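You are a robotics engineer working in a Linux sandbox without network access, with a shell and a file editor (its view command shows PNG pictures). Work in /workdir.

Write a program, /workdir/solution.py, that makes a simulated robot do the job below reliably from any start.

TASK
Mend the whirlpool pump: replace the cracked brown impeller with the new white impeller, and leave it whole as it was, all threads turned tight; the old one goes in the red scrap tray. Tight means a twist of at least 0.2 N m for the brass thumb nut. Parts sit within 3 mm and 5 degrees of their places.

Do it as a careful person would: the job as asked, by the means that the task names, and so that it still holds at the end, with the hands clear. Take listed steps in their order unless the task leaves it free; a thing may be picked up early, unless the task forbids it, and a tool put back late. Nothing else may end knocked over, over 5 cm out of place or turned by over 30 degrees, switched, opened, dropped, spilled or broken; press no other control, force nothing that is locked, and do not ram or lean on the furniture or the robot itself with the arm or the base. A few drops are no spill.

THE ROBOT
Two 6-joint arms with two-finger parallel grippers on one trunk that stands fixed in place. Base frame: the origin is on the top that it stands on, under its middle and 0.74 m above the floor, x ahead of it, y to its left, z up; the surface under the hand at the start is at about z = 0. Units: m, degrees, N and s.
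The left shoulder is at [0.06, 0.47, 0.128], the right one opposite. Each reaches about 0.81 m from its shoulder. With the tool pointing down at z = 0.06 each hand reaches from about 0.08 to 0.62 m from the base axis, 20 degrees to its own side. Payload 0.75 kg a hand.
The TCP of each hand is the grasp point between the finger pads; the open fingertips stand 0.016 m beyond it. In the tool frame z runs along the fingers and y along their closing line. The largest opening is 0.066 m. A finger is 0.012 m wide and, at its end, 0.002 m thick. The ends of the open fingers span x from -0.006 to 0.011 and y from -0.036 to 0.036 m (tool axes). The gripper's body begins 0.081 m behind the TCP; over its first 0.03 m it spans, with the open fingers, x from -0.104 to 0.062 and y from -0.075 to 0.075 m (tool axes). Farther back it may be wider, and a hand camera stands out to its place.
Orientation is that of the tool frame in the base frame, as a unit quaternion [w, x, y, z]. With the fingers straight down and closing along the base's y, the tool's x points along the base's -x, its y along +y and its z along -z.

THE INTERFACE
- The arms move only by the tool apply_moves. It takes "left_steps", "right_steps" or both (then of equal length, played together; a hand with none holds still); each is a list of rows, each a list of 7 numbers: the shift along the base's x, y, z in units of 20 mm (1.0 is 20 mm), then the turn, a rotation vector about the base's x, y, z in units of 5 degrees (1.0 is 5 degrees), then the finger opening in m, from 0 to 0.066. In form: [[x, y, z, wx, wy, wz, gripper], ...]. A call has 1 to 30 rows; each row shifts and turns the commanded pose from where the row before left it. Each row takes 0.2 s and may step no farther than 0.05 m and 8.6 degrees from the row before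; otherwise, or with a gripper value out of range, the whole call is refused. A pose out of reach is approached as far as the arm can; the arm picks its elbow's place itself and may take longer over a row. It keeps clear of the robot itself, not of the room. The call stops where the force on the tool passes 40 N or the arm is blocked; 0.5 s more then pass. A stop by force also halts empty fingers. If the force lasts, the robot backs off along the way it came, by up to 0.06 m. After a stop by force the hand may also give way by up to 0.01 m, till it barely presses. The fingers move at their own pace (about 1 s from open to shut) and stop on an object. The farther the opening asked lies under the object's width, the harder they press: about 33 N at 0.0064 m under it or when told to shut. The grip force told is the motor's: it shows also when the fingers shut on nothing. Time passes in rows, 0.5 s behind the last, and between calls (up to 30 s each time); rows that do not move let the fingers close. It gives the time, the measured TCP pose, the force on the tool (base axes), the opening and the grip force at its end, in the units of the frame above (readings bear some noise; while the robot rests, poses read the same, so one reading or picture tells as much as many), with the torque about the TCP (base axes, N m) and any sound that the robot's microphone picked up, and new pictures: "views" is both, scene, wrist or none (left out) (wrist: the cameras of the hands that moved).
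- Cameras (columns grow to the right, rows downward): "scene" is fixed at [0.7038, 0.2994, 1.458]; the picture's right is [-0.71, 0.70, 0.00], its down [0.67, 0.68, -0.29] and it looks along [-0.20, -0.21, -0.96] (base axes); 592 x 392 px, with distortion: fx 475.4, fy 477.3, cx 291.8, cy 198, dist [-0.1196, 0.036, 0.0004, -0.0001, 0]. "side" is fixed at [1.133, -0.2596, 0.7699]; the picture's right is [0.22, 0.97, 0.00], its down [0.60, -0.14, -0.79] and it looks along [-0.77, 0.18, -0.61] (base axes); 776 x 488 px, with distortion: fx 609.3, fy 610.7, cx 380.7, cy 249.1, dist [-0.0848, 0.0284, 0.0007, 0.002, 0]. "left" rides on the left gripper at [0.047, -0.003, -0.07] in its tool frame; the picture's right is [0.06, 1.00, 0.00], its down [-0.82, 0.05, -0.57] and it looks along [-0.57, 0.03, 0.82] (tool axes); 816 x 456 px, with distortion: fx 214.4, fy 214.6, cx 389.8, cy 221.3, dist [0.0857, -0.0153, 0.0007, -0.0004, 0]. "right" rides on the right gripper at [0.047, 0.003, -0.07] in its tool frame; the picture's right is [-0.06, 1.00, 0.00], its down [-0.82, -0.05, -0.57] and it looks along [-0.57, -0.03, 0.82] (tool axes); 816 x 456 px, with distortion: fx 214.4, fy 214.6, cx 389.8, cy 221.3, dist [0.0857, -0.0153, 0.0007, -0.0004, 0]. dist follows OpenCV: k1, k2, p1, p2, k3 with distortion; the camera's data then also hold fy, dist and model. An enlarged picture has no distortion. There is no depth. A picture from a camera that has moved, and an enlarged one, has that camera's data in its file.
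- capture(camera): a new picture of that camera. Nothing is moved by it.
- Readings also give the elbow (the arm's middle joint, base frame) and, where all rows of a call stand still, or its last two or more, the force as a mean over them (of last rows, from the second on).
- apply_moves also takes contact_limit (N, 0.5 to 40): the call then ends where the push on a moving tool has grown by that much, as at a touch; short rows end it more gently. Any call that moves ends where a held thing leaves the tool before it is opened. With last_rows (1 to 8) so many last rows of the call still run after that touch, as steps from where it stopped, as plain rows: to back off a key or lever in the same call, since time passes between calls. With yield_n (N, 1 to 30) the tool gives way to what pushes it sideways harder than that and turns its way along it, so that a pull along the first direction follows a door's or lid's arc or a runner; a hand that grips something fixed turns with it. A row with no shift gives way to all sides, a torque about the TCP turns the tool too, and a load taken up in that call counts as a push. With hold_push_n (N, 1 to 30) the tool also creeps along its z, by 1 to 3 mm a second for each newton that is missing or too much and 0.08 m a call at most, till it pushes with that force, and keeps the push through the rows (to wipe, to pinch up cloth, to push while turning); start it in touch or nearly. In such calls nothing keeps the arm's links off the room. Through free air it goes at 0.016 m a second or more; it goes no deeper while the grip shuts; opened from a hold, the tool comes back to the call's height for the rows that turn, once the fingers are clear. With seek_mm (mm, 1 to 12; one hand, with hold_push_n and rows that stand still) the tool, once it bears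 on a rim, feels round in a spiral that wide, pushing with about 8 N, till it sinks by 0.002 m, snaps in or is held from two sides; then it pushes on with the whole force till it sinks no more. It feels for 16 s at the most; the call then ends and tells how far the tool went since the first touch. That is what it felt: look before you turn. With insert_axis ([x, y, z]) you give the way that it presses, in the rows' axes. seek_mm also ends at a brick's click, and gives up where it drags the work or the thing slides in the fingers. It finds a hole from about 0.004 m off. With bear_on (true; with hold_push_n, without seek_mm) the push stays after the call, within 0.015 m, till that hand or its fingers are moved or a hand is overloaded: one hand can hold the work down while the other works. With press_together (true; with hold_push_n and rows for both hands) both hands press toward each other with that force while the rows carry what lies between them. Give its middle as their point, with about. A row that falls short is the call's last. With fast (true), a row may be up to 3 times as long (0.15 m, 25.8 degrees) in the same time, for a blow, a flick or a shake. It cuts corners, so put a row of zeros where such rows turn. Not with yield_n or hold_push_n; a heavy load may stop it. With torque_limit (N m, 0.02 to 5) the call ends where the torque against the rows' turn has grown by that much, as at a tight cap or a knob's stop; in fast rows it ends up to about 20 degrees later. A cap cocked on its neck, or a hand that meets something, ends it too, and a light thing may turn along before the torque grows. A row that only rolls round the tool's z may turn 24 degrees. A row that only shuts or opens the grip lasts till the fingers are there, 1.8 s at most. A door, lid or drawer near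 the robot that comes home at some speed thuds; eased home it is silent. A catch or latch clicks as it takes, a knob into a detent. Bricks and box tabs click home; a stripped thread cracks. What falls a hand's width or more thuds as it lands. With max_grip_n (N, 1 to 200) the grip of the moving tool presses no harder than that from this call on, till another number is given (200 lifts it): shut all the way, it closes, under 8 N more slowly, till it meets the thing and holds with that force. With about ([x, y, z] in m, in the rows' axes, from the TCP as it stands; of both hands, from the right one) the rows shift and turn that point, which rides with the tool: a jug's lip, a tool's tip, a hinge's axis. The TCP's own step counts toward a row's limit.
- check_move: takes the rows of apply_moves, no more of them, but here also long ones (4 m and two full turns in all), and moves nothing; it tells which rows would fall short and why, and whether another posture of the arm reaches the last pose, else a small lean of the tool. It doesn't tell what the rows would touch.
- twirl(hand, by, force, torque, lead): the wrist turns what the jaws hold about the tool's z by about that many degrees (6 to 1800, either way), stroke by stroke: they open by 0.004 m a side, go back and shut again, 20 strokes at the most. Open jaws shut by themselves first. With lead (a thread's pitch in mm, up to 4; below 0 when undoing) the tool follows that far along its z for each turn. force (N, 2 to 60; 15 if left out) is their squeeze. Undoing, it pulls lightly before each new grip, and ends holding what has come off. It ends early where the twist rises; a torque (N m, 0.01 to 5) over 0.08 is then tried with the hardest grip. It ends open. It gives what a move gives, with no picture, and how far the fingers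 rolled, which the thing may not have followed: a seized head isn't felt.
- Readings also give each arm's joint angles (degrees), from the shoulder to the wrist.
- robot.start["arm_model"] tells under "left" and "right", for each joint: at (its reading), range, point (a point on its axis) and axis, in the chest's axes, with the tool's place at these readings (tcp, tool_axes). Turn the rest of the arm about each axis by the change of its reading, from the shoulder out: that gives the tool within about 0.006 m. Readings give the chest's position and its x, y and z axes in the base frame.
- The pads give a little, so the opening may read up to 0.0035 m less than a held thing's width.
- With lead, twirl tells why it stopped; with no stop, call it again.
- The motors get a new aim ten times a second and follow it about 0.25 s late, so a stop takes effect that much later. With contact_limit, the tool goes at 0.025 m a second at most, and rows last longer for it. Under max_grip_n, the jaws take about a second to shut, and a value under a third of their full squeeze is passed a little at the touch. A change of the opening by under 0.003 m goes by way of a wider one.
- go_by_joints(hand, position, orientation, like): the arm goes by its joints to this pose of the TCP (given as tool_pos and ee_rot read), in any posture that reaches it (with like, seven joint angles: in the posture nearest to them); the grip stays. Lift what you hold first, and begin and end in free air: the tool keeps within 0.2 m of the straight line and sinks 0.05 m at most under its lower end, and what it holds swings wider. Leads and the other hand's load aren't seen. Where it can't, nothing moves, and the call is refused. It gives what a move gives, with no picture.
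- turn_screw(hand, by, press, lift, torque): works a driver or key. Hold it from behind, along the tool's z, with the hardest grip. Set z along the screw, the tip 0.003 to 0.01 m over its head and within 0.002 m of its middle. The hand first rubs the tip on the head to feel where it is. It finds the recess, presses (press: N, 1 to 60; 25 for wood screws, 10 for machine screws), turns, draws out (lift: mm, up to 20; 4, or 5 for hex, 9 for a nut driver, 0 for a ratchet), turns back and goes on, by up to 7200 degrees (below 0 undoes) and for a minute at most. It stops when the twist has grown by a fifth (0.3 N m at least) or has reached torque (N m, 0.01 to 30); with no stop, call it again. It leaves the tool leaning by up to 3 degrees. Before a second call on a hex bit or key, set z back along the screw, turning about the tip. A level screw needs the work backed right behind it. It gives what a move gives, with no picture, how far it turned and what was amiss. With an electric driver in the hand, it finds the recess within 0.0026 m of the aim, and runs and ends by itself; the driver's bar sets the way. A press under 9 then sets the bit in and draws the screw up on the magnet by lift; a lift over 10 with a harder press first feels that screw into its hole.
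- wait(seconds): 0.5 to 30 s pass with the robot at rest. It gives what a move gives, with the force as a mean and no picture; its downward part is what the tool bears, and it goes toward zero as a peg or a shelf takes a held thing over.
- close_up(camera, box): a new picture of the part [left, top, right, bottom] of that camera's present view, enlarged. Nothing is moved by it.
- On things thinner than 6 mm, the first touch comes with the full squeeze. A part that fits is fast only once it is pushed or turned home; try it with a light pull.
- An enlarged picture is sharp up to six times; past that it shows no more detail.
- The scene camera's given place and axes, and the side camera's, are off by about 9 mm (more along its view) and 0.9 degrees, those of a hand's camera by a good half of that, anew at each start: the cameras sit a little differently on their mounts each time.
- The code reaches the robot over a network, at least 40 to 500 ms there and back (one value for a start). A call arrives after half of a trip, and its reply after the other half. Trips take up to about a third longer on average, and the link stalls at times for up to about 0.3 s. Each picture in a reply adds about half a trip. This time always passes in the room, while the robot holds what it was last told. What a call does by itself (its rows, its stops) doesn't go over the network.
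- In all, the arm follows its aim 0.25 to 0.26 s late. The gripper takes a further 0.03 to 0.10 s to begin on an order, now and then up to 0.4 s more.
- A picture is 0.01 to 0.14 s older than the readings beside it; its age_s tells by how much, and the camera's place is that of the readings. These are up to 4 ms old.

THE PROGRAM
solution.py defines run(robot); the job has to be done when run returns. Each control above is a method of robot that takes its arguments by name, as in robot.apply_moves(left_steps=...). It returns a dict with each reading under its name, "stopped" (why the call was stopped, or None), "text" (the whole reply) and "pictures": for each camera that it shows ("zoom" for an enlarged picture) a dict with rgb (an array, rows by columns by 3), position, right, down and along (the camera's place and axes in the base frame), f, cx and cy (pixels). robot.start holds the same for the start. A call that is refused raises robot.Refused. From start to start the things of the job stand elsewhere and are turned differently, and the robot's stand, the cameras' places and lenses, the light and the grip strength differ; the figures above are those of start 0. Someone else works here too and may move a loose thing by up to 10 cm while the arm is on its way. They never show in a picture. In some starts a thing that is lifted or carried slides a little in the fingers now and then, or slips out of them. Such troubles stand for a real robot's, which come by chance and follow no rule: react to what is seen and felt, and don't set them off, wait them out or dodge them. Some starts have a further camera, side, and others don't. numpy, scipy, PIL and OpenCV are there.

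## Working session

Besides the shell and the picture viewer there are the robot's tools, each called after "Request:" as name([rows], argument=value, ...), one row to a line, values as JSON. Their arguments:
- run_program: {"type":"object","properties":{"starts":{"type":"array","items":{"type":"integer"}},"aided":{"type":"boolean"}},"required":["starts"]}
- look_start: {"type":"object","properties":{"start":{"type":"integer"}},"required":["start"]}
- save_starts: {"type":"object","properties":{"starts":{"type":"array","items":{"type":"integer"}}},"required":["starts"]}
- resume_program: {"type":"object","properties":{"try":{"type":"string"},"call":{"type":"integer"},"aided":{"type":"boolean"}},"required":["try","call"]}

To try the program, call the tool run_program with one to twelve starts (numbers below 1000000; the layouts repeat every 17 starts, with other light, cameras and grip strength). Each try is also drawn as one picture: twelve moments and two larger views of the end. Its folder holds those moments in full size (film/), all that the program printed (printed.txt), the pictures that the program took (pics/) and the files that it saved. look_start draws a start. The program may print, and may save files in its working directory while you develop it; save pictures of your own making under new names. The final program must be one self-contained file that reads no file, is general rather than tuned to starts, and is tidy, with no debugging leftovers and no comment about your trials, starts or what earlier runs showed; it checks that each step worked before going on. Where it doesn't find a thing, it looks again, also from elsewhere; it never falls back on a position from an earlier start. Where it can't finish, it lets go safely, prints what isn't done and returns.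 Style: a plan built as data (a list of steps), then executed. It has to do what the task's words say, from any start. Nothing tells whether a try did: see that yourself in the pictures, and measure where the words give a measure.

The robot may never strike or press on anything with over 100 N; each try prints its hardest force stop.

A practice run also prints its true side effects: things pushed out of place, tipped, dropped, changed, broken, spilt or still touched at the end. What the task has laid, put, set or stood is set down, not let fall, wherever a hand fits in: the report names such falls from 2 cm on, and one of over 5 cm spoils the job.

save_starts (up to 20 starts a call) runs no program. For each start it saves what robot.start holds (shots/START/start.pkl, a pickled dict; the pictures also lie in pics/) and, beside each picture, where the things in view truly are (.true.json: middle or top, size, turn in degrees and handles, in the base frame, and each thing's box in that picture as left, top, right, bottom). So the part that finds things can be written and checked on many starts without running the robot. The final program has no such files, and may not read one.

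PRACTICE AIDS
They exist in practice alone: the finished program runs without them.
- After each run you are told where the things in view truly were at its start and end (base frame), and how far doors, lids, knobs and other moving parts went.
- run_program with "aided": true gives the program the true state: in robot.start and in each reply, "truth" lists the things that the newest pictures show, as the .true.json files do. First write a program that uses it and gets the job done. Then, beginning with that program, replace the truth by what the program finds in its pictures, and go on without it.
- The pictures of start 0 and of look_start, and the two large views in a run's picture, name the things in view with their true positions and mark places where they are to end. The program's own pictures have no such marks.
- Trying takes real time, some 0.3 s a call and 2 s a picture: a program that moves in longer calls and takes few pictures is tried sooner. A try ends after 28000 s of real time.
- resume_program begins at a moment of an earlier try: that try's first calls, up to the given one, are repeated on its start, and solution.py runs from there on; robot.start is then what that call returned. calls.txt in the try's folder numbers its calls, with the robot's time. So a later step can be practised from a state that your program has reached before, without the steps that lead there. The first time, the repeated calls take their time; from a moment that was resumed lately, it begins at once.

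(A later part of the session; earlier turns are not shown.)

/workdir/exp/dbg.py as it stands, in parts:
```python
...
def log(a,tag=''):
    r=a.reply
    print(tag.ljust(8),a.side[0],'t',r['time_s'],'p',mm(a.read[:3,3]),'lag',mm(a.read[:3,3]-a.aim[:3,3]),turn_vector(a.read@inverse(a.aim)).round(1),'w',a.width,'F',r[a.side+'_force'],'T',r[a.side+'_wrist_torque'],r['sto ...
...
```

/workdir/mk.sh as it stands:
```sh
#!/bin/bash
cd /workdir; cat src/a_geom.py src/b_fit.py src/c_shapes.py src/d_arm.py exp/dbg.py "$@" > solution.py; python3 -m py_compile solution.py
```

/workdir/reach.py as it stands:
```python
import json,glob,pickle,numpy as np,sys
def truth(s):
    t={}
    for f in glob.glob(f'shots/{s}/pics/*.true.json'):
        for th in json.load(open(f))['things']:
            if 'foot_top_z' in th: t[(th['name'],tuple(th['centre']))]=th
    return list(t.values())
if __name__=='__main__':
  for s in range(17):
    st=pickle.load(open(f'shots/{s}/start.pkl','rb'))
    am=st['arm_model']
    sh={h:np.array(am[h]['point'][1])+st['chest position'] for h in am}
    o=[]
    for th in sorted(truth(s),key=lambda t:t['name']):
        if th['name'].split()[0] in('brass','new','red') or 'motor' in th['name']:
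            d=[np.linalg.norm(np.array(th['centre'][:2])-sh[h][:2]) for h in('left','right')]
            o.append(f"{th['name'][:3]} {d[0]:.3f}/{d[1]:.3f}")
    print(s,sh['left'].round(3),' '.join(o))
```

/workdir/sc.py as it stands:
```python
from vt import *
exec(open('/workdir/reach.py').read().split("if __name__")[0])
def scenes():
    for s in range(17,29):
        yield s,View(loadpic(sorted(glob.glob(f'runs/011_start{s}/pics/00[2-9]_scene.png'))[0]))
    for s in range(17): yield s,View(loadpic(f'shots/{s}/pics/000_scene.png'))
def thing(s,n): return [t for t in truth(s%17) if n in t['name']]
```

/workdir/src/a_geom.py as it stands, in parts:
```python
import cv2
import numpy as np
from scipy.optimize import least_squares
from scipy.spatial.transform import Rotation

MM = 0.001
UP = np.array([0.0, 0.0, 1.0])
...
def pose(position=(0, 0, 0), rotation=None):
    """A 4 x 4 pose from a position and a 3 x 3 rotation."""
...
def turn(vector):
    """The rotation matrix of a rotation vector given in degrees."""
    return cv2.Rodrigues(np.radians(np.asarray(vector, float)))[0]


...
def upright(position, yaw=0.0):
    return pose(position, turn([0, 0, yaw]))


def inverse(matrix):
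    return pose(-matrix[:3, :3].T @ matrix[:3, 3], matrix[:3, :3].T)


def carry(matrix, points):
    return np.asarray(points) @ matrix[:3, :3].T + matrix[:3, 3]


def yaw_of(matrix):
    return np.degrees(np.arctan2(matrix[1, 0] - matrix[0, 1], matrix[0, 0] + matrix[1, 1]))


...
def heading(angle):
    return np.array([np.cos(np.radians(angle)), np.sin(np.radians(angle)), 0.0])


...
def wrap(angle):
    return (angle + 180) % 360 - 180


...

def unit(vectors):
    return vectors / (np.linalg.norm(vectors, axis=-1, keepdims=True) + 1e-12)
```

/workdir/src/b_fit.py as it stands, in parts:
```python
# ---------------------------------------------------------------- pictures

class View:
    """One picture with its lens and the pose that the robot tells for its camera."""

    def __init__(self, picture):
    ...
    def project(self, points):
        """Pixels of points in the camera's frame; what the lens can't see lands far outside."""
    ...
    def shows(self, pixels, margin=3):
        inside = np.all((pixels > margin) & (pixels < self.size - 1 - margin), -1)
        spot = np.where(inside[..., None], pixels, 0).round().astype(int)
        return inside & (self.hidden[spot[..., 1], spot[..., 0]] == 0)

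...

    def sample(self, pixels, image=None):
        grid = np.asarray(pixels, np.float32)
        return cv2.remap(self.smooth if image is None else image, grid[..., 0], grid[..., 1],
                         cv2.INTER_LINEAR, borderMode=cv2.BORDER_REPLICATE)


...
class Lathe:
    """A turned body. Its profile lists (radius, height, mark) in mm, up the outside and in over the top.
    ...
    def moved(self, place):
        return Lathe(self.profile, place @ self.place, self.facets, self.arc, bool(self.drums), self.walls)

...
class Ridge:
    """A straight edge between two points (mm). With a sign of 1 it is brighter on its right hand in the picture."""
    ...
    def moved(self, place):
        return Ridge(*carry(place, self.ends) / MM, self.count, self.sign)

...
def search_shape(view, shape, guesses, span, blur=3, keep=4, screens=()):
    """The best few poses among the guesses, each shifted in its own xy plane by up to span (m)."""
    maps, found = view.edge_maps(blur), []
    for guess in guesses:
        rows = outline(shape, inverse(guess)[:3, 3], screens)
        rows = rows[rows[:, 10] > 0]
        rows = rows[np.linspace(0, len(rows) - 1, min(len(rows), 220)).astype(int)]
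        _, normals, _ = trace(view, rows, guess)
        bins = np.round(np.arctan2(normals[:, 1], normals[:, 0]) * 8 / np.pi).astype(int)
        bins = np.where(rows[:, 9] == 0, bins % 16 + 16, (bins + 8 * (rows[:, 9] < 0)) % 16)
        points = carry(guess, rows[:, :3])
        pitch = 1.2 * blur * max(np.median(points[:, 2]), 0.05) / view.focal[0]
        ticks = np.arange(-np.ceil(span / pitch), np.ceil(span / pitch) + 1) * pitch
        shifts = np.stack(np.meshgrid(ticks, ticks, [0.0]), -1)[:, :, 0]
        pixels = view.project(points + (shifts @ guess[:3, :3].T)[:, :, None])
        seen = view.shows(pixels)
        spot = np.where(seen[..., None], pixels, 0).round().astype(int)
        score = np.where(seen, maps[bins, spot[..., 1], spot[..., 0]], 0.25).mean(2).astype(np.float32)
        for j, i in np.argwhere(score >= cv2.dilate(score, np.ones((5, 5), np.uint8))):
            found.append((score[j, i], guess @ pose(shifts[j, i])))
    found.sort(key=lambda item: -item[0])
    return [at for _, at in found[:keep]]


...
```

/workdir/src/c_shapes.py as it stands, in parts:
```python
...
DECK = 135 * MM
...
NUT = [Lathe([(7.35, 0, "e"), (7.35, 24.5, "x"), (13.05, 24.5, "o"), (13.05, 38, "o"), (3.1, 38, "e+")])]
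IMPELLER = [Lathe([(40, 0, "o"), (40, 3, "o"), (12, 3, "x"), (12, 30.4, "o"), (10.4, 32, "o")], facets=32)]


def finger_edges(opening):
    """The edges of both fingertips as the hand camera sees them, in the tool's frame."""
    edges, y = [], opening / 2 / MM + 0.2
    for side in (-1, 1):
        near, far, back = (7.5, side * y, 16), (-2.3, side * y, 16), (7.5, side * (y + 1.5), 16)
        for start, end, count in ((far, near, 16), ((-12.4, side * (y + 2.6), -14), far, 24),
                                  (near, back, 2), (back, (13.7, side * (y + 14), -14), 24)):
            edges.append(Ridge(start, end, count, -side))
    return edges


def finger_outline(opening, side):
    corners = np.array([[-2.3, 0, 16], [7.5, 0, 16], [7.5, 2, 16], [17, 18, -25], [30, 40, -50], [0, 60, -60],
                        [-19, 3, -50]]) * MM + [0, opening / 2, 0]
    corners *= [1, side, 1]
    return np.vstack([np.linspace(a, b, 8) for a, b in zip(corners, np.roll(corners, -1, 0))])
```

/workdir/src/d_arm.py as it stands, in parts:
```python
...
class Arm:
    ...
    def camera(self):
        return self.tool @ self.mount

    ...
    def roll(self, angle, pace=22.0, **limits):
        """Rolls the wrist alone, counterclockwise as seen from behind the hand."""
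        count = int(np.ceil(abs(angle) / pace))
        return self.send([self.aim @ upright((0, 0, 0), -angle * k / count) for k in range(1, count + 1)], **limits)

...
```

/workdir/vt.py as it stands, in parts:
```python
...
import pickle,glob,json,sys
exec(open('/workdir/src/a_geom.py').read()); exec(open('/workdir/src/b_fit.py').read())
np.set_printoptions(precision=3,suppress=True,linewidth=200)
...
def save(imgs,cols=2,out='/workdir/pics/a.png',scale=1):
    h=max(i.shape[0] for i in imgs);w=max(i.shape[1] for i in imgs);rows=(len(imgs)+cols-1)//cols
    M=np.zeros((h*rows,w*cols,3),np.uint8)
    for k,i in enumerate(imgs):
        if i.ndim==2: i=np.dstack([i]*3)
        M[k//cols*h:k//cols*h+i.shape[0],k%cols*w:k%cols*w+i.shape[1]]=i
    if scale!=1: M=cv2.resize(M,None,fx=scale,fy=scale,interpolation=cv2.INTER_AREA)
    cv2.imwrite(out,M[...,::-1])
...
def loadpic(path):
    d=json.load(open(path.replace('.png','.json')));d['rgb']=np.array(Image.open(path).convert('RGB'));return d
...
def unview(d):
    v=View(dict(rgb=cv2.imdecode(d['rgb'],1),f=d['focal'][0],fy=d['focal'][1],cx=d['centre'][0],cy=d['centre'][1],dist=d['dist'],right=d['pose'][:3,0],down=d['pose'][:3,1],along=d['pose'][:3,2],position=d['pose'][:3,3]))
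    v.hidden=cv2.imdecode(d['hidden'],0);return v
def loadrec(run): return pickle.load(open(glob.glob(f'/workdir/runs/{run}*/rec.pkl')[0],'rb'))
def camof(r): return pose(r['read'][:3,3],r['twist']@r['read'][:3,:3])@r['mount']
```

View /workdir/pics/a.png

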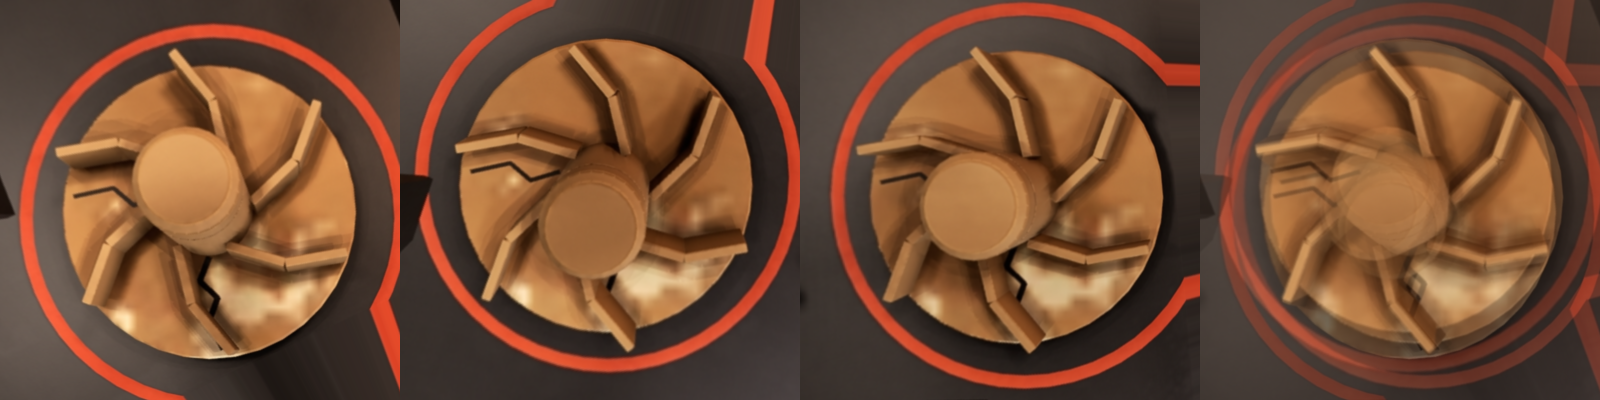

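```bash
cd /workdir && export OMP_NUM_THREADS=1 && rm .gitignore && python3 - <<'E'
s=open('src/b_fit.py').read()
s=s.replace('''    def sample(self, pixels, image=None):''','''    @cached_property
    def tints(self):
        """Masks of the colours that matter, judged against the colour of the table's wood."""
        logs = np.log(self.smooth + 8)
        tone = np.dstack([logs[..., 0] - logs[..., 1], logs[..., 1] - logs[..., 2], logs[..., 1]])
        likely = np.all(np.abs(tone - WOOD) < (0.14, 0.18, 0.4), 2)
        wood = np.median(tone[likely], 0) if likely.mean() > 0.03 else WOOD
        red, yellow, light = np.moveaxis(tone - wood, 2, 0)
        tints = dict(wood=(np.abs(red) < 0.14) & (yellow > -0.15) & (yellow < 0.22) & (light > -0.6),
                     pale=(tone[..., 1] < 0.6 * wood[1]) & (red < 0) & (tone[..., 0] > -0.04) & (light > -0.65),
                     red=(red > 0.25) & (logs[..., 0] > wood[2] - 0.4),
                     brass=(yellow > 0.2) & (red < 0.12) & (light > -0.7),
                     dark=logs[..., 0] < wood[2] - 0.45)
        span = np.ones((int(self.focal[0] / 25),) * 2, np.uint8)
        tints["paper"] = cv2.morphologyEx(tints["pale"].astype(np.uint8), cv2.MORPH_CLOSE, span) > 0
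        return tints

    def share_of(self, tint, points, unseen=0.5):
        """For each of these points of the camera's frame: 1 if it shows this tint, else 0."""
        pixels = self.project(points)
        seen = self.shows(pixels, 1) & (points[..., 2] > 0.02)
        spot = np.where(seen[..., None], pixels, 0).round().astype(int)
        return np.where(seen, self.tints[tint][spot[..., 1], spot[..., 0]], unseen)

    def sample(self, pixels, image=None):''')
s=s.replace('''# ---------------------------------------------------------------- pictures
''','''# ---------------------------------------------------------------- pictures

WOOD = np.array([0.19, 0.34, 5.25])

''')
s+='''

def search_pattern(view, camera, pattern, middle, span, pitch, yaws, keep=3):
    """The best few upright poses, with their scores, at which a pattern of colours lies round the middle.

    A pattern lists (points in mm, tint, whether they show it).
    """
    def scores(spots, yaw):
        total = 0
        for points, tint, wanted in pattern:
            placed = carry(inverse(camera), spots)[..., None, :] + points * MM @ (camera[:3, :3].T @ turn(UP * yaw)).T
            share = view.share_of(tint, placed).mean(-1)
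            total = total + (share if wanted else 1 - share)
        return total / len(pattern)

    found, spots = [], grid(middle, span, pitch)
    coarse = np.array([scores(spots, yaw) for yaw in yaws])
    best = coarse.max(0)
    for _ in range(keep):
        j, i = np.unravel_index(best.argmax(), best.shape)
        near = grid(spots[j, i], pitch, pitch / 4).reshape(-1, 3)
        turns = yaws[coarse[:, j, i].argmax()] + np.ptp(yaws[:2]) * np.linspace(-1, 1, 9)
        fine = np.array([scores(near, yaw) for yaw in turns])
        k, n = np.nonzero(fine >= fine.max() - 0.01)
        found.append((fine.max(), upright(near[n].mean(0), turns[k].mean())))
        best[max(j - 4, 0):j + 5, max(i - 4, 0):i + 5] = -1
    return sorted(found, key=lambda item: -item[0])
'''
s=s.replace('''        ticks = np.arange(-np.ceil(span / pitch), np.ceil(span / pitch) + 1) * pitch
        shifts = np.stack(np.meshgrid(ticks, ticks, [0.0]), -1)[:, :, 0]
''','''        shifts = grid(np.zeros(3), span, pitch)
''')
open('src/b_fit.py','w').write(s)
s=open('src/a_geom.py').read()
s=s.replace("import cv2\n","from functools import cached_property\n\nimport cv2\n").replace("from scipy.optimize import least_squares\n","").replace("\n\n\n\n\ndef unit","\n\n\ndef unit")
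s+='''

def grid(middle, span, pitch):
    """A level square of points round a middle."""
    ticks = np.arange(-np.ceil(span / pitch), np.ceil(span / pitch) + 1) * pitch
    return middle + np.stack(np.meshgrid(ticks, ticks, [0.0]), -1)[:, :, 0]


def circle(radius, height, count=16):
    return np.array([radius * heading(360 * k / count) + height * UP for k in range(count)])


def polygon(corners, count):
    """So many points on each side of a closed polygon."""
    corners = np.array(corners, float)
    return np.vstack([np.linspace(a, b, count, endpoint=False) for a, b in zip(corners, np.roll(corners, -1, 0))])


def rectangle(half_x, half_y, height, count=6):
    return polygon([(half_x * i, half_y * j, height) for i, j in ((1, 1), (-1, 1), (-1, -1), (1, -1))], count)


'''
open('src/a_geom.py','w').write(s)
s=open('src/c_shapes.py').read()
a=s.index("IMPELLER = ");b=s.index("def finger_edges")
s=s[:a]+'''VANE = [Ridge((*start, 15), (*end, 15), 6) for start, end in (
    ((14.4, -0.4), (25.6, 9.8)), ((12.7, 1.4), (23.4, 11.2)), ((25.6, 9.8), (29.9, 24.7)), ((23.4, 11.2), (27.5, 25.3)))]
IMPELLER = [
    Lathe([(40, 0, "o"), (40, 3, "o"), (12, 3, "x"), (12, 30.4, "o"), (10.4, 32, "o")], facets=32),
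    *[edge for angle in range(0, 360, 60) for edge in moved(VANE, upright((0, 0, 0), angle))],
]

BOARD = pose([0, -29 * MM, 132 * MM], turn([63, 0, 0]))
PUMP_COLOURS = [(circle(68, 0), "dark", True), (circle(86, 0), "dark", True), (circle(112, 0), "dark", False),
                (circle(36, 29), "pale", True)]
COVER_COLOURS = [(circle(32, 29), "pale", True), (circle(50, 20), "pale", True), (circle(80, 0), "pale", False)]
IMPELLER_COLOURS = [(np.vstack([circle(34, 5), circle(18, 15, 8)]), "pale", True), (circle(52, 0), "pale", False)]
TRAY_COLOURS = [(np.vstack([rectangle(73, 63, 28), rectangle(40, 35, 4, 2)]), "red", True),
                (rectangle(90, 80, 24), "red", False)]
LEAFLET_COLOURS = [(carry(BOARD, rectangle(0.198, 0.136, 0, 8)) / MM, "paper", True),
                   (carry(BOARD, rectangle(0.225, 0.164, 0, 8)) / MM, "paper", False)]


'''+s[b:]
s=s.replace("    return np.vstack([np.linspace(a, b, 8) for a, b in zip(corners, np.roll(corners, -1, 0))])","    return polygon(corners, 7)")
open('src/c_shapes.py','w').write(s)
E
cat > t9.py <<'E'
from sc import *
import time
ims=[]
for s,v in scenes():
    t=time.time();o=[];img=v.rgb.copy();off=0
    for n,pat,z,pitch,yaws in(('motor',PUMP_COLOURS,DECK,.015,[0]),('white',IMPELLER_COLOURS,0,.01,[0]),('red scrap',TRAY_COLOURS,0,.02,np.arange(0,180,20)),('leaflet',LEAFLET_COLOURS,0,.03,np.arange(0,360,15))):
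        f=search_pattern(v,v.pose,pat,np.array([.25,0,z]),.6,pitch,yaws)
        T=thing(s,n);at=f[0][1]
        e=(at[:2,3]-T[0]['centre'][:2]) if T else np.zeros(2)
        if n=='motor': off=e
        o.append(f"{n[:3]} {f[0][0]:.2f}/{f[1][0]:.2f} {((e-(off if n!='motor' else 0))*1000).round().astype(int)}"+(f" {wrap((yaw_of(at)-T[0]['yaw'])*(2 if 'red' in n else 1))/(2 if 'red' in n else 1):.0f}" if T and len(yaws)>1 else ''))
        for P,_,w in pat:
            for p in v.project(carry(inverse(v.pose)@at,P*MM)): cv2.circle(img,tuple(p.round().astype(int)),1,(0,255,0) if w else (255,0,255),-1)
    print(s,' | '.join(o),round(time.time()-t,1))
    if s in(17,18,21,28):
        m=np.zeros_like(img)
        for k,c in(('wood',(150,110,60)),('paper',(120,120,200)),('pale',(255,255,255)),('red',(255,0,0)),('brass',(255,255,0)),('dark',(50,50,50))): m[v.tints[k]]=c
        ims+=[img,m]
save(ims,cols=2)
E
python3 t9.py
```

```text
17 mot 0.89/0.62 [-2  7] | whi 1.00/0.79 [-2 -1] | red 0.93/0.77 [19 -7] 0 | lea 1.00/0.69 [-10  -7] 1 1.0
18 mot 0.89/0.67 [ 1 -4] | whi 1.00/0.82 [-1 -2] | red 0.87/0.80 [  8 -15] -88 | lea 0.98/0.70 [ -3 -13] -0 0.9
19 mot 0.91/0.73 [ -8 -17] | whi 1.00/0.76 [-2  7] | red 0.87/0.77 [10  2] -89 | lea 0.94/0.67 [0 0] 2 1.0
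20 mot 0.91/0.70 [ -5 -10] | whi 1.00/0.85 [4 9] | red 0.94/0.75 [ 9 -3] 89 | lea 0.92/0.67 [0 4] 2 0.9
21 mot 0.88/0.69 [-15  -9] | whi 1.00/0.83 [2 0] | red 0.90/0.78 [-9  4] -3 | lea 0.94/0.70 [12 -8] -2 1.1
22 mot 0.91/0.70 [3 7] | whi 1.00/0.84 [-1  1] | red 0.92/0.77 [ 13 -19] 4 | lea 0.98/0.67 [-4 -1] 0 1.0
23 mot 0.84/0.68 [-32 -29] | whi 1.00/0.78 [5 2] | red 0.94/0.73 [32 29] | lea 0.91/0.70 [-8  0] 1 1.0
24 mot 0.94/0.72 [ 16 -12] | whi 1.00/0.81 [ 2 -6] | red 0.91/0.81 [ 10 -13] -89 | lea 1.00/0.67 [ -9 -14] 0 0.9
25 mot 0.91/0.80 [ -2 -21] | whi 1.00/0.82 [2 2] | red 0.91/0.78 [8 1] -89 | lea 0.95/0.70 [-1 -7] 0 1.0
26 mot 0.92/0.70 [-1 -4] | whi 1.00/0.81 [-3 -2] | red 0.89/0.74 [1 4] | lea 0.97/0.70 [-9 -5] -2 0.9
27 mot 0.91/0.72 [-5 -7] | whi 1.00/0.78 [ 1 -8] | red 0.95/0.77 [19 -3] 89 | lea 0.91/0.67 [-16  -8] 1 0.9
28 mot 0.88/0.69 [-11  -6] | whi 1.00/0.80 [-1  3] | red 0.89/0.68 [ 6 -8] -88 | lea 0.97/0.69 [-1 -5] 4 1.0
0 mot 0.88/0.70 [ 6 -4] | whi 1.00/0.82 [ 4 -8] | red 0.84/0.77 [16 14] -5 | lea 1.00/0.66 [ -6 -18] -1 0.9
1 mot 0.94/0.70 [ 38 -16] | whi 1.00/0.79 [-4 -2] | red 0.79/0.68 [-300 -222] 54 | lea 0.97/0.69 [-14  -6] -0 1.0
2 mot 0.86/0.69 [-12 -13] | whi 1.00/0.84 [8 3] | red 0.91/0.75 [-1 13] 1 | lea 0.93/0.67 [-1 -1] -1 1.0
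3 mot 0.84/0.69 [-7  7] | whi 1.00/0.83 [-12  -3] | red 0.77/0.76 [-316 -287] -56 | lea 0.97/0.67 [-15  -5] -2 1.0
4 mot 0.89/0.69 [-10  15] | whi 1.00/0.82 [ 1 11] | red 0.95/0.78 [ 2 -4] 2 | lea 0.73/0.69 [ -90 -156] -47 0.9
5 mot 0.88/0.64 [  2 -16] | whi 1.00/0.88 [4 4] | red 1.00/0.83 [ 9 -5] 2 | lea 0.91/0.75 [-5  2] 3 0.9
6 mot 0.77/0.70 [22 25] | whi 1.00/0.84 [-13   1] | red 0.88/0.72 [-22 -25] | lea 0.98/0.70 [-17   5] -2 0.9
7 mot 0.71/0.63 [-549  434] | whi 0.86/0.83 [266  38] | red 0.84/0.73 [ 570 -444] 86 | lea 0.73/0.72 [516  54] -101 0.9
8 mot 0.89/0.69 [10  1] | whi 1.00/0.91 [-6  3] | red 0.78/0.77 [13 -1] 74 | lea 0.92/0.69 [-10   1] 0 1.0
9 mot 0.91/0.72 [ -7 -13] | whi 1.00/0.82 [-3 -6] | red 0.93/0.68 [ 7 13] | lea 0.95/0.77 [-11  -3] -2 0.9
10 mot 0.86/0.65 [-5  8] | whi 1.00/0.86 [ 1 -3] | red 0.85/0.83 [-298 -243] 22 | lea 0.91/0.69 [  3 -12] 1 0.9
11 mot 0.88/0.70 [14 16] | whi 1.00/0.78 [ 4 -1] | red 0.78/0.67 [-364 -263] -20 | lea 0.98/0.70 [-7 -5] -0 0.9
12 mot 0.86/0.67 [ 13 -16] | whi 1.00/0.83 [0 0] | red 0.94/0.66 [-5 14] -0 | lea 0.83/0.66 [16  4] 1 0.9
13 mot 0.91/0.67 [-1 16] | whi 1.00/0.84 [-8 -1] | red 1.00/0.57 [-3  0] -2 | lea 0.86/0.67 [-11 -11] 1 0.9
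14 mot 0.84/0.70 [20  9] | whi 1.00/0.80 [1 1] | red 0.95/0.78 [2 2] 2 | lea 0.92/0.69 [-4 -1] -1 0.9
15 mot 0.88/0.77 [-1  2] | whi 1.00/0.82 [0 5] | red 0.89/0.71 [11 20] 3 | lea 0.88/0.69 [ 4 15] -1 0.8
16 mot 0.91/0.70 [1 9] | whi 1.00/0.84 [ 4 -8] | red 0.94/0.76 [29  1] -4 | lea 0.92/0.70 [-6 -2] 0 0.9
```

View /workdir/pics/a.png

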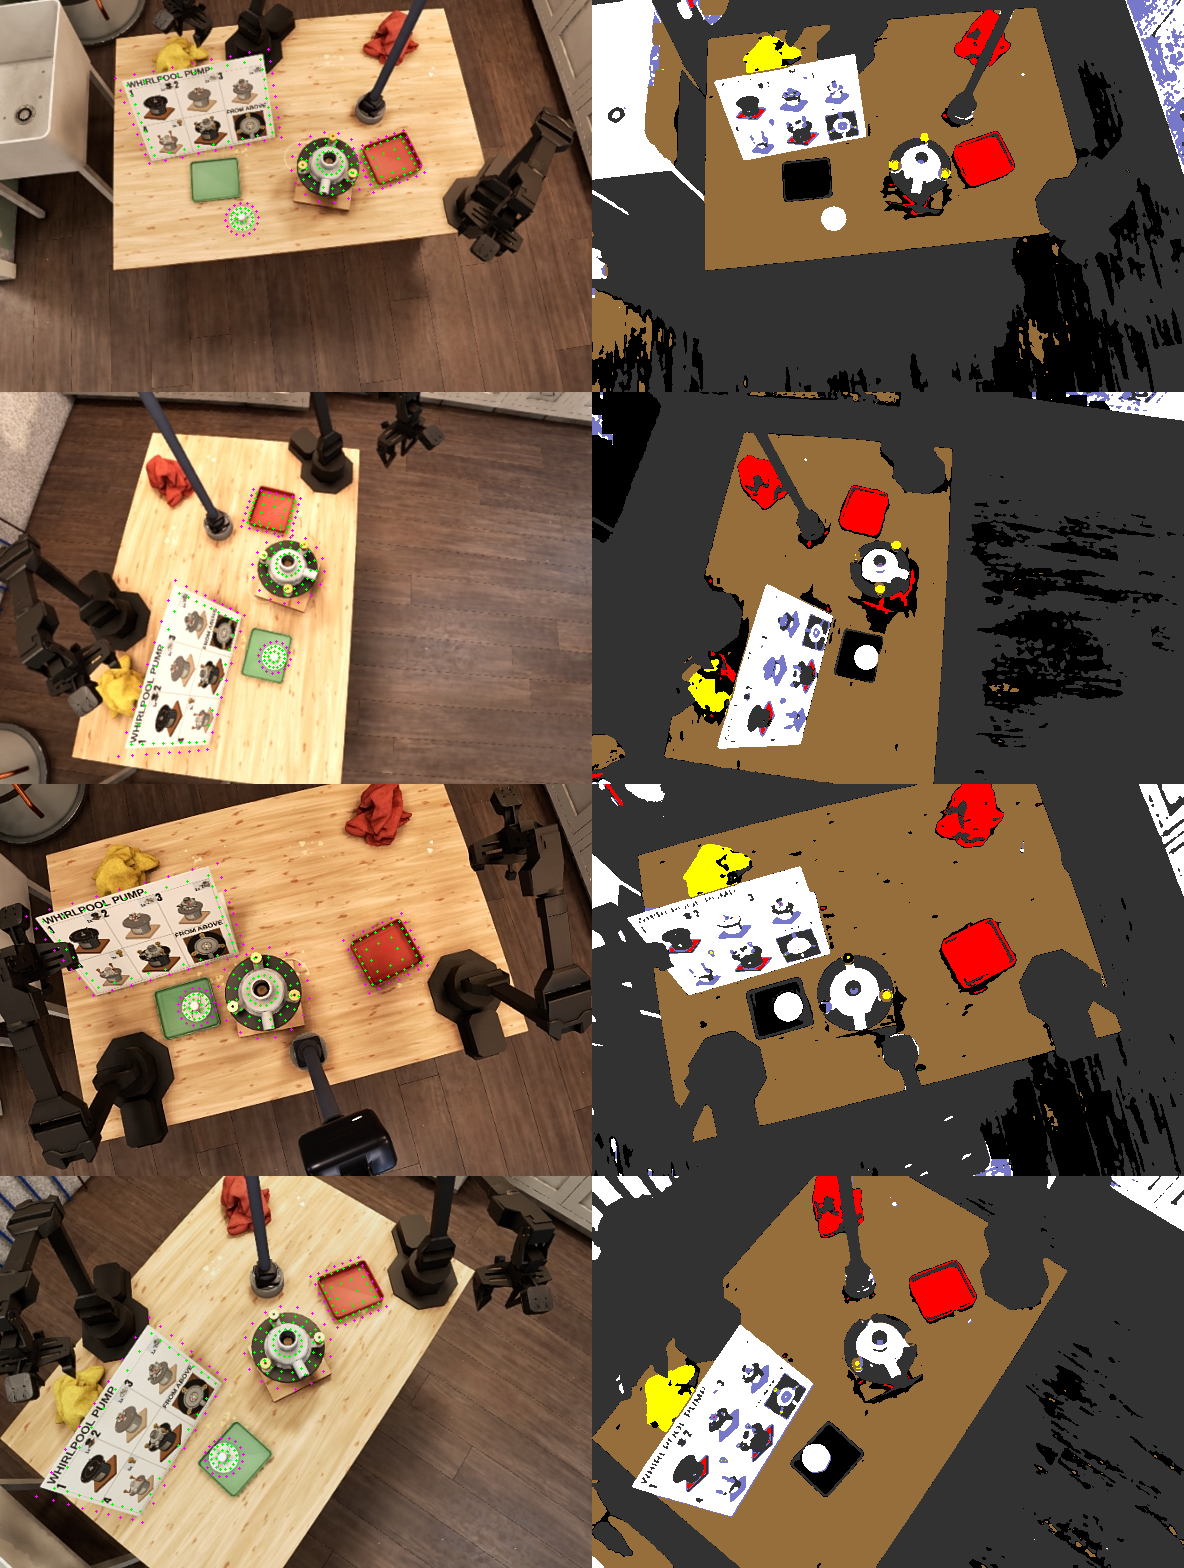

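```bash
cd /workdir && export OMP_NUM_THREADS=1 && sed -i 's/red=(red > 0.25) & (logs\[..., 0\] > wood\[2\] - 0.4)/red=(red > 0.27) \& (logs[..., 0] > wood[2] - 1.0)/; s/(yellow < 0.22) & (light > -0.6)/(yellow < 0.22) \& (light > -0.5)/' src/b_fit.py && cat > t10.py <<'E'
from sc import *
R=loadrec('013');ims=[]
for i in(18,19):
    r=R[i];v=unview(r['views'][0]);cam=camof(r)
    x,y=np.meshgrid(np.arange(-125,125,.5),np.arange(125,-125,-.5))
    at=upright([.103,.163,0],149)
    ims.append(v.sample(v.project(carry(inverse(cam)@at,np.dstack([x,y,np.full_like(x,30)])*MM))).astype(np.uint8))
for s in(17,21):
    z=View(loadpic(f'runs/011_start{s}/pics/007_zoom.png'));t=thing(s,'red scrap')[0];at=upright([*t['centre'][:2],0],t['yaw'])
    ims.append(z.sample(z.project(carry(inverse(z.pose)@at,np.dstack([x,y,np.full_like(x,30)])*MM))).astype(np.uint8))
save(ims,cols=4)
E
python3 t10.py
```

```text
(no output)
```

View /workdir/pics/a.png

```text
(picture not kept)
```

```bash
cd /workdir && export OMP_NUM_THREADS=1 && sed -i 's/rectangle(73, 63, 28)/rectangle(71, 61, 28)/; s/(rectangle(90, 80, 24), "red", False)/(rectangle(92, 82, 22), "red", False)/' src/c_shapes.py && python3 t9.py | cut -d'|' -f1,3 && cat src/c_shapes.py | head -45
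```

```text
17 mot 0.89/0.62 [-2  7] | red 0.88/0.84 [11 -4] -90 
18 mot 0.89/0.67 [ 1 -4] | red 0.96/0.87 [ 2 -4] -1 
19 mot 0.91/0.73 [ -8 -17] | red 1.00/0.83 [-3  4] 1 
20 mot 0.91/0.70 [ -5 -10] | red 0.90/0.83 [9 2] 89 
21 mot 0.88/0.69 [-15  -9] | red 1.00/0.88 [-9  3] -1 
22 mot 0.91/0.70 [3 7] | red 1.00/0.81 [ 5 -4] -1 
23 mot 0.84/0.68 [-32 -29] | red 0.90/0.80 [32 29] 
24 mot 0.94/0.72 [ 16 -12] | red 1.00/0.90 [ 5 -5] -1 
25 mot 0.91/0.80 [ -2 -21] | red 1.00/0.84 [0 4] 1 
26 mot 0.92/0.70 [-1 -4] | red 1.00/0.80 [1 4] 
27 mot 0.91/0.72 [-5 -7] | red 1.00/0.78 [9 2] -1 
28 mot 0.88/0.69 [-11  -6] | red 1.00/0.81 [1 0] 0 
0 mot 0.88/0.70 [ 6 -4] | red 0.91/0.84 [16  6] 0 
1 mot 0.94/0.70 [ 38 -16] | red 0.85/0.70 [-305 -227] 64 
2 mot 0.86/0.69 [-12 -13] | red 0.93/0.84 [ 6 13] 6 
3 mot 0.84/0.69 [-7  7] | red 0.85/0.81 [-334 -260] 29 
4 mot 0.89/0.69 [-10  15] | red 1.00/0.88 [3 2] -0 
5 mot 0.88/0.64 [  2 -16] | red 1.00/0.90 [ 7 -4] 0 
6 mot 0.77/0.70 [22 25] | red 0.98/0.80 [-22 -25] 
7 mot 0.71/0.63 [-549  434] | red 0.91/0.83 [ 560 -439] -4 
8 mot 0.89/0.69 [10  1] | red 0.88/0.81 [6 4] -4 
9 mot 0.91/0.72 [ -7 -13] | red 1.00/0.80 [ 7 13] 
10 mot 0.86/0.65 [-5  8] | red 0.89/0.88 [-301 -241] 26 
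11 mot 0.88/0.70 [14 16] | red 0.85/0.70 [-314 -260] -3 
12 mot 0.86/0.67 [ 13 -16] | red 1.00/0.64 [-5  1] -3 
13 mot 0.91/0.67 [-1 16] | red 1.00/0.57 [-3 -1] 0 
14 mot 0.84/0.70 [20  9] | red 1.00/0.90 [ 2 -1] -0 
15 mot 0.88/0.77 [-1  2] | red 0.98/0.74 [1 7] 0 
16 mot 0.91/0.70 [1 9] | red 0.98/0.81 [24 -3] -1 


# ---------------------------------------------------------------- the things of the job (lengths in mm)

DECK = 135 * MM
STUDS = [upright(78 * MM * heading(angle), angle) for angle in (90, -20, 200)]

FLANGE = [Lathe([(93.5, -8.5, "o+"), (93.5, 0, "o+")], facets=24)]
COVER = [
    Lathe([(60, 0, "e-"), (60, 6, "o-"), (52.9, 6, "x"), (52.9, 24.7, "o"), (49.4, 29, "o"), (24.9, 29, "x"),
           (24.9, 64, "o"), (20, 64, "e+")], facets=32),
    Lathe([(13.5, 54, "x"), (13.5, 91.7, "o"), (9, 91.7, "e+")], pose([0, 0, 15.7 * MM], turn([90, 0, 0]))),
    *[Lathe([(13, 0, "o"), (13, 6, "o")], stud, arc=115) for stud in STUDS],
]
RIM = [
    *FLANGE,
    Lathe([(55.3, 0.5, "e-"), (51.45, 0.5, "e+")], solid=False),
]
STUD = [Lathe([(3, 0, "e-"), (3, 19.9, "o-"), (1.9, 21, "o-")])]
SHAFT = [Lathe([(13, 0, "o-"), (13, 4, "o-"), (6, 4, "x"), (6, 24.1, "o"), (4.1, 26, "o")])]
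NUT = [Lathe([(7.35, 0, "e"), (7.35, 24.5, "x"), (13.05, 24.5, "o"), (13.05, 38, "o"), (3.1, 38, "e+")])]
VANE = [Ridge((*start, 15), (*end, 15), 6) for start, end in (
    ((14.4, -0.4), (25.6, 9.8)), ((12.7, 1.4), (23.4, 11.2)), ((25.6, 9.8), (29.9, 24.7)), ((23.4, 11.2), (27.5, 25.3)))]
IMPELLER = [
    Lathe([(40, 0, "o"), (40, 3, "o"), (12, 3, "x"), (12, 30.4, "o"), (10.4, 32, "o")], facets=32),
    *[edge for angle in range(0, 360, 60) for edge in moved(VANE, upright((0, 0, 0), angle))],
]

BOARD = pose([0, -29 * MM, 132 * MM], turn([63, 0, 0]))
PUMP_COLOURS = [(circle(68, 0), "dark", True), (circle(86, 0), "dark", True), (circle(112, 0), "dark", False),
                (circle(36, 29), "pale", True)]
COVER_COLOURS = [(circle(32, 29), "pale", True), (circle(50, 20), "pale", True), (circle(80, 0), "pale", False)]
IMPELLER_COLOURS = [(np.vstack([circle(34, 5), circle(18, 15, 8)]), "pale", True), (circle(52, 0), "pale", False)]
TRAY_COLOURS = [(np.vstack([rectangle(71, 61, 28), rectangle(40, 35, 4, 2)]), "red", True),
                (rectangle(92, 82, 22), "red", False)]
LEAFLET_COLOURS = [(carry(BOARD, rectangle(0.198, 0.136, 0, 8)) / MM, "paper", True),
                   (carry(BOARD, rectangle(0.225, 0.164, 0, 8)) / MM, "paper", False)]


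def finger_edges(opening):
    """The edges of both fingertips as the hand camera sees them, in the tool's frame."""
    edges, y = [], opening / 2 / MM + 0.2
    for side in (-1, 1):
        near, far, back = (7.5, side * y, 16), (-2.3, side * y, 16), (7.5, side * (y + 1.5), 16)
        for start, end, count in ((far, near, 16), ((-12.4, side * (y + 2.6), -14), far, 24),
```

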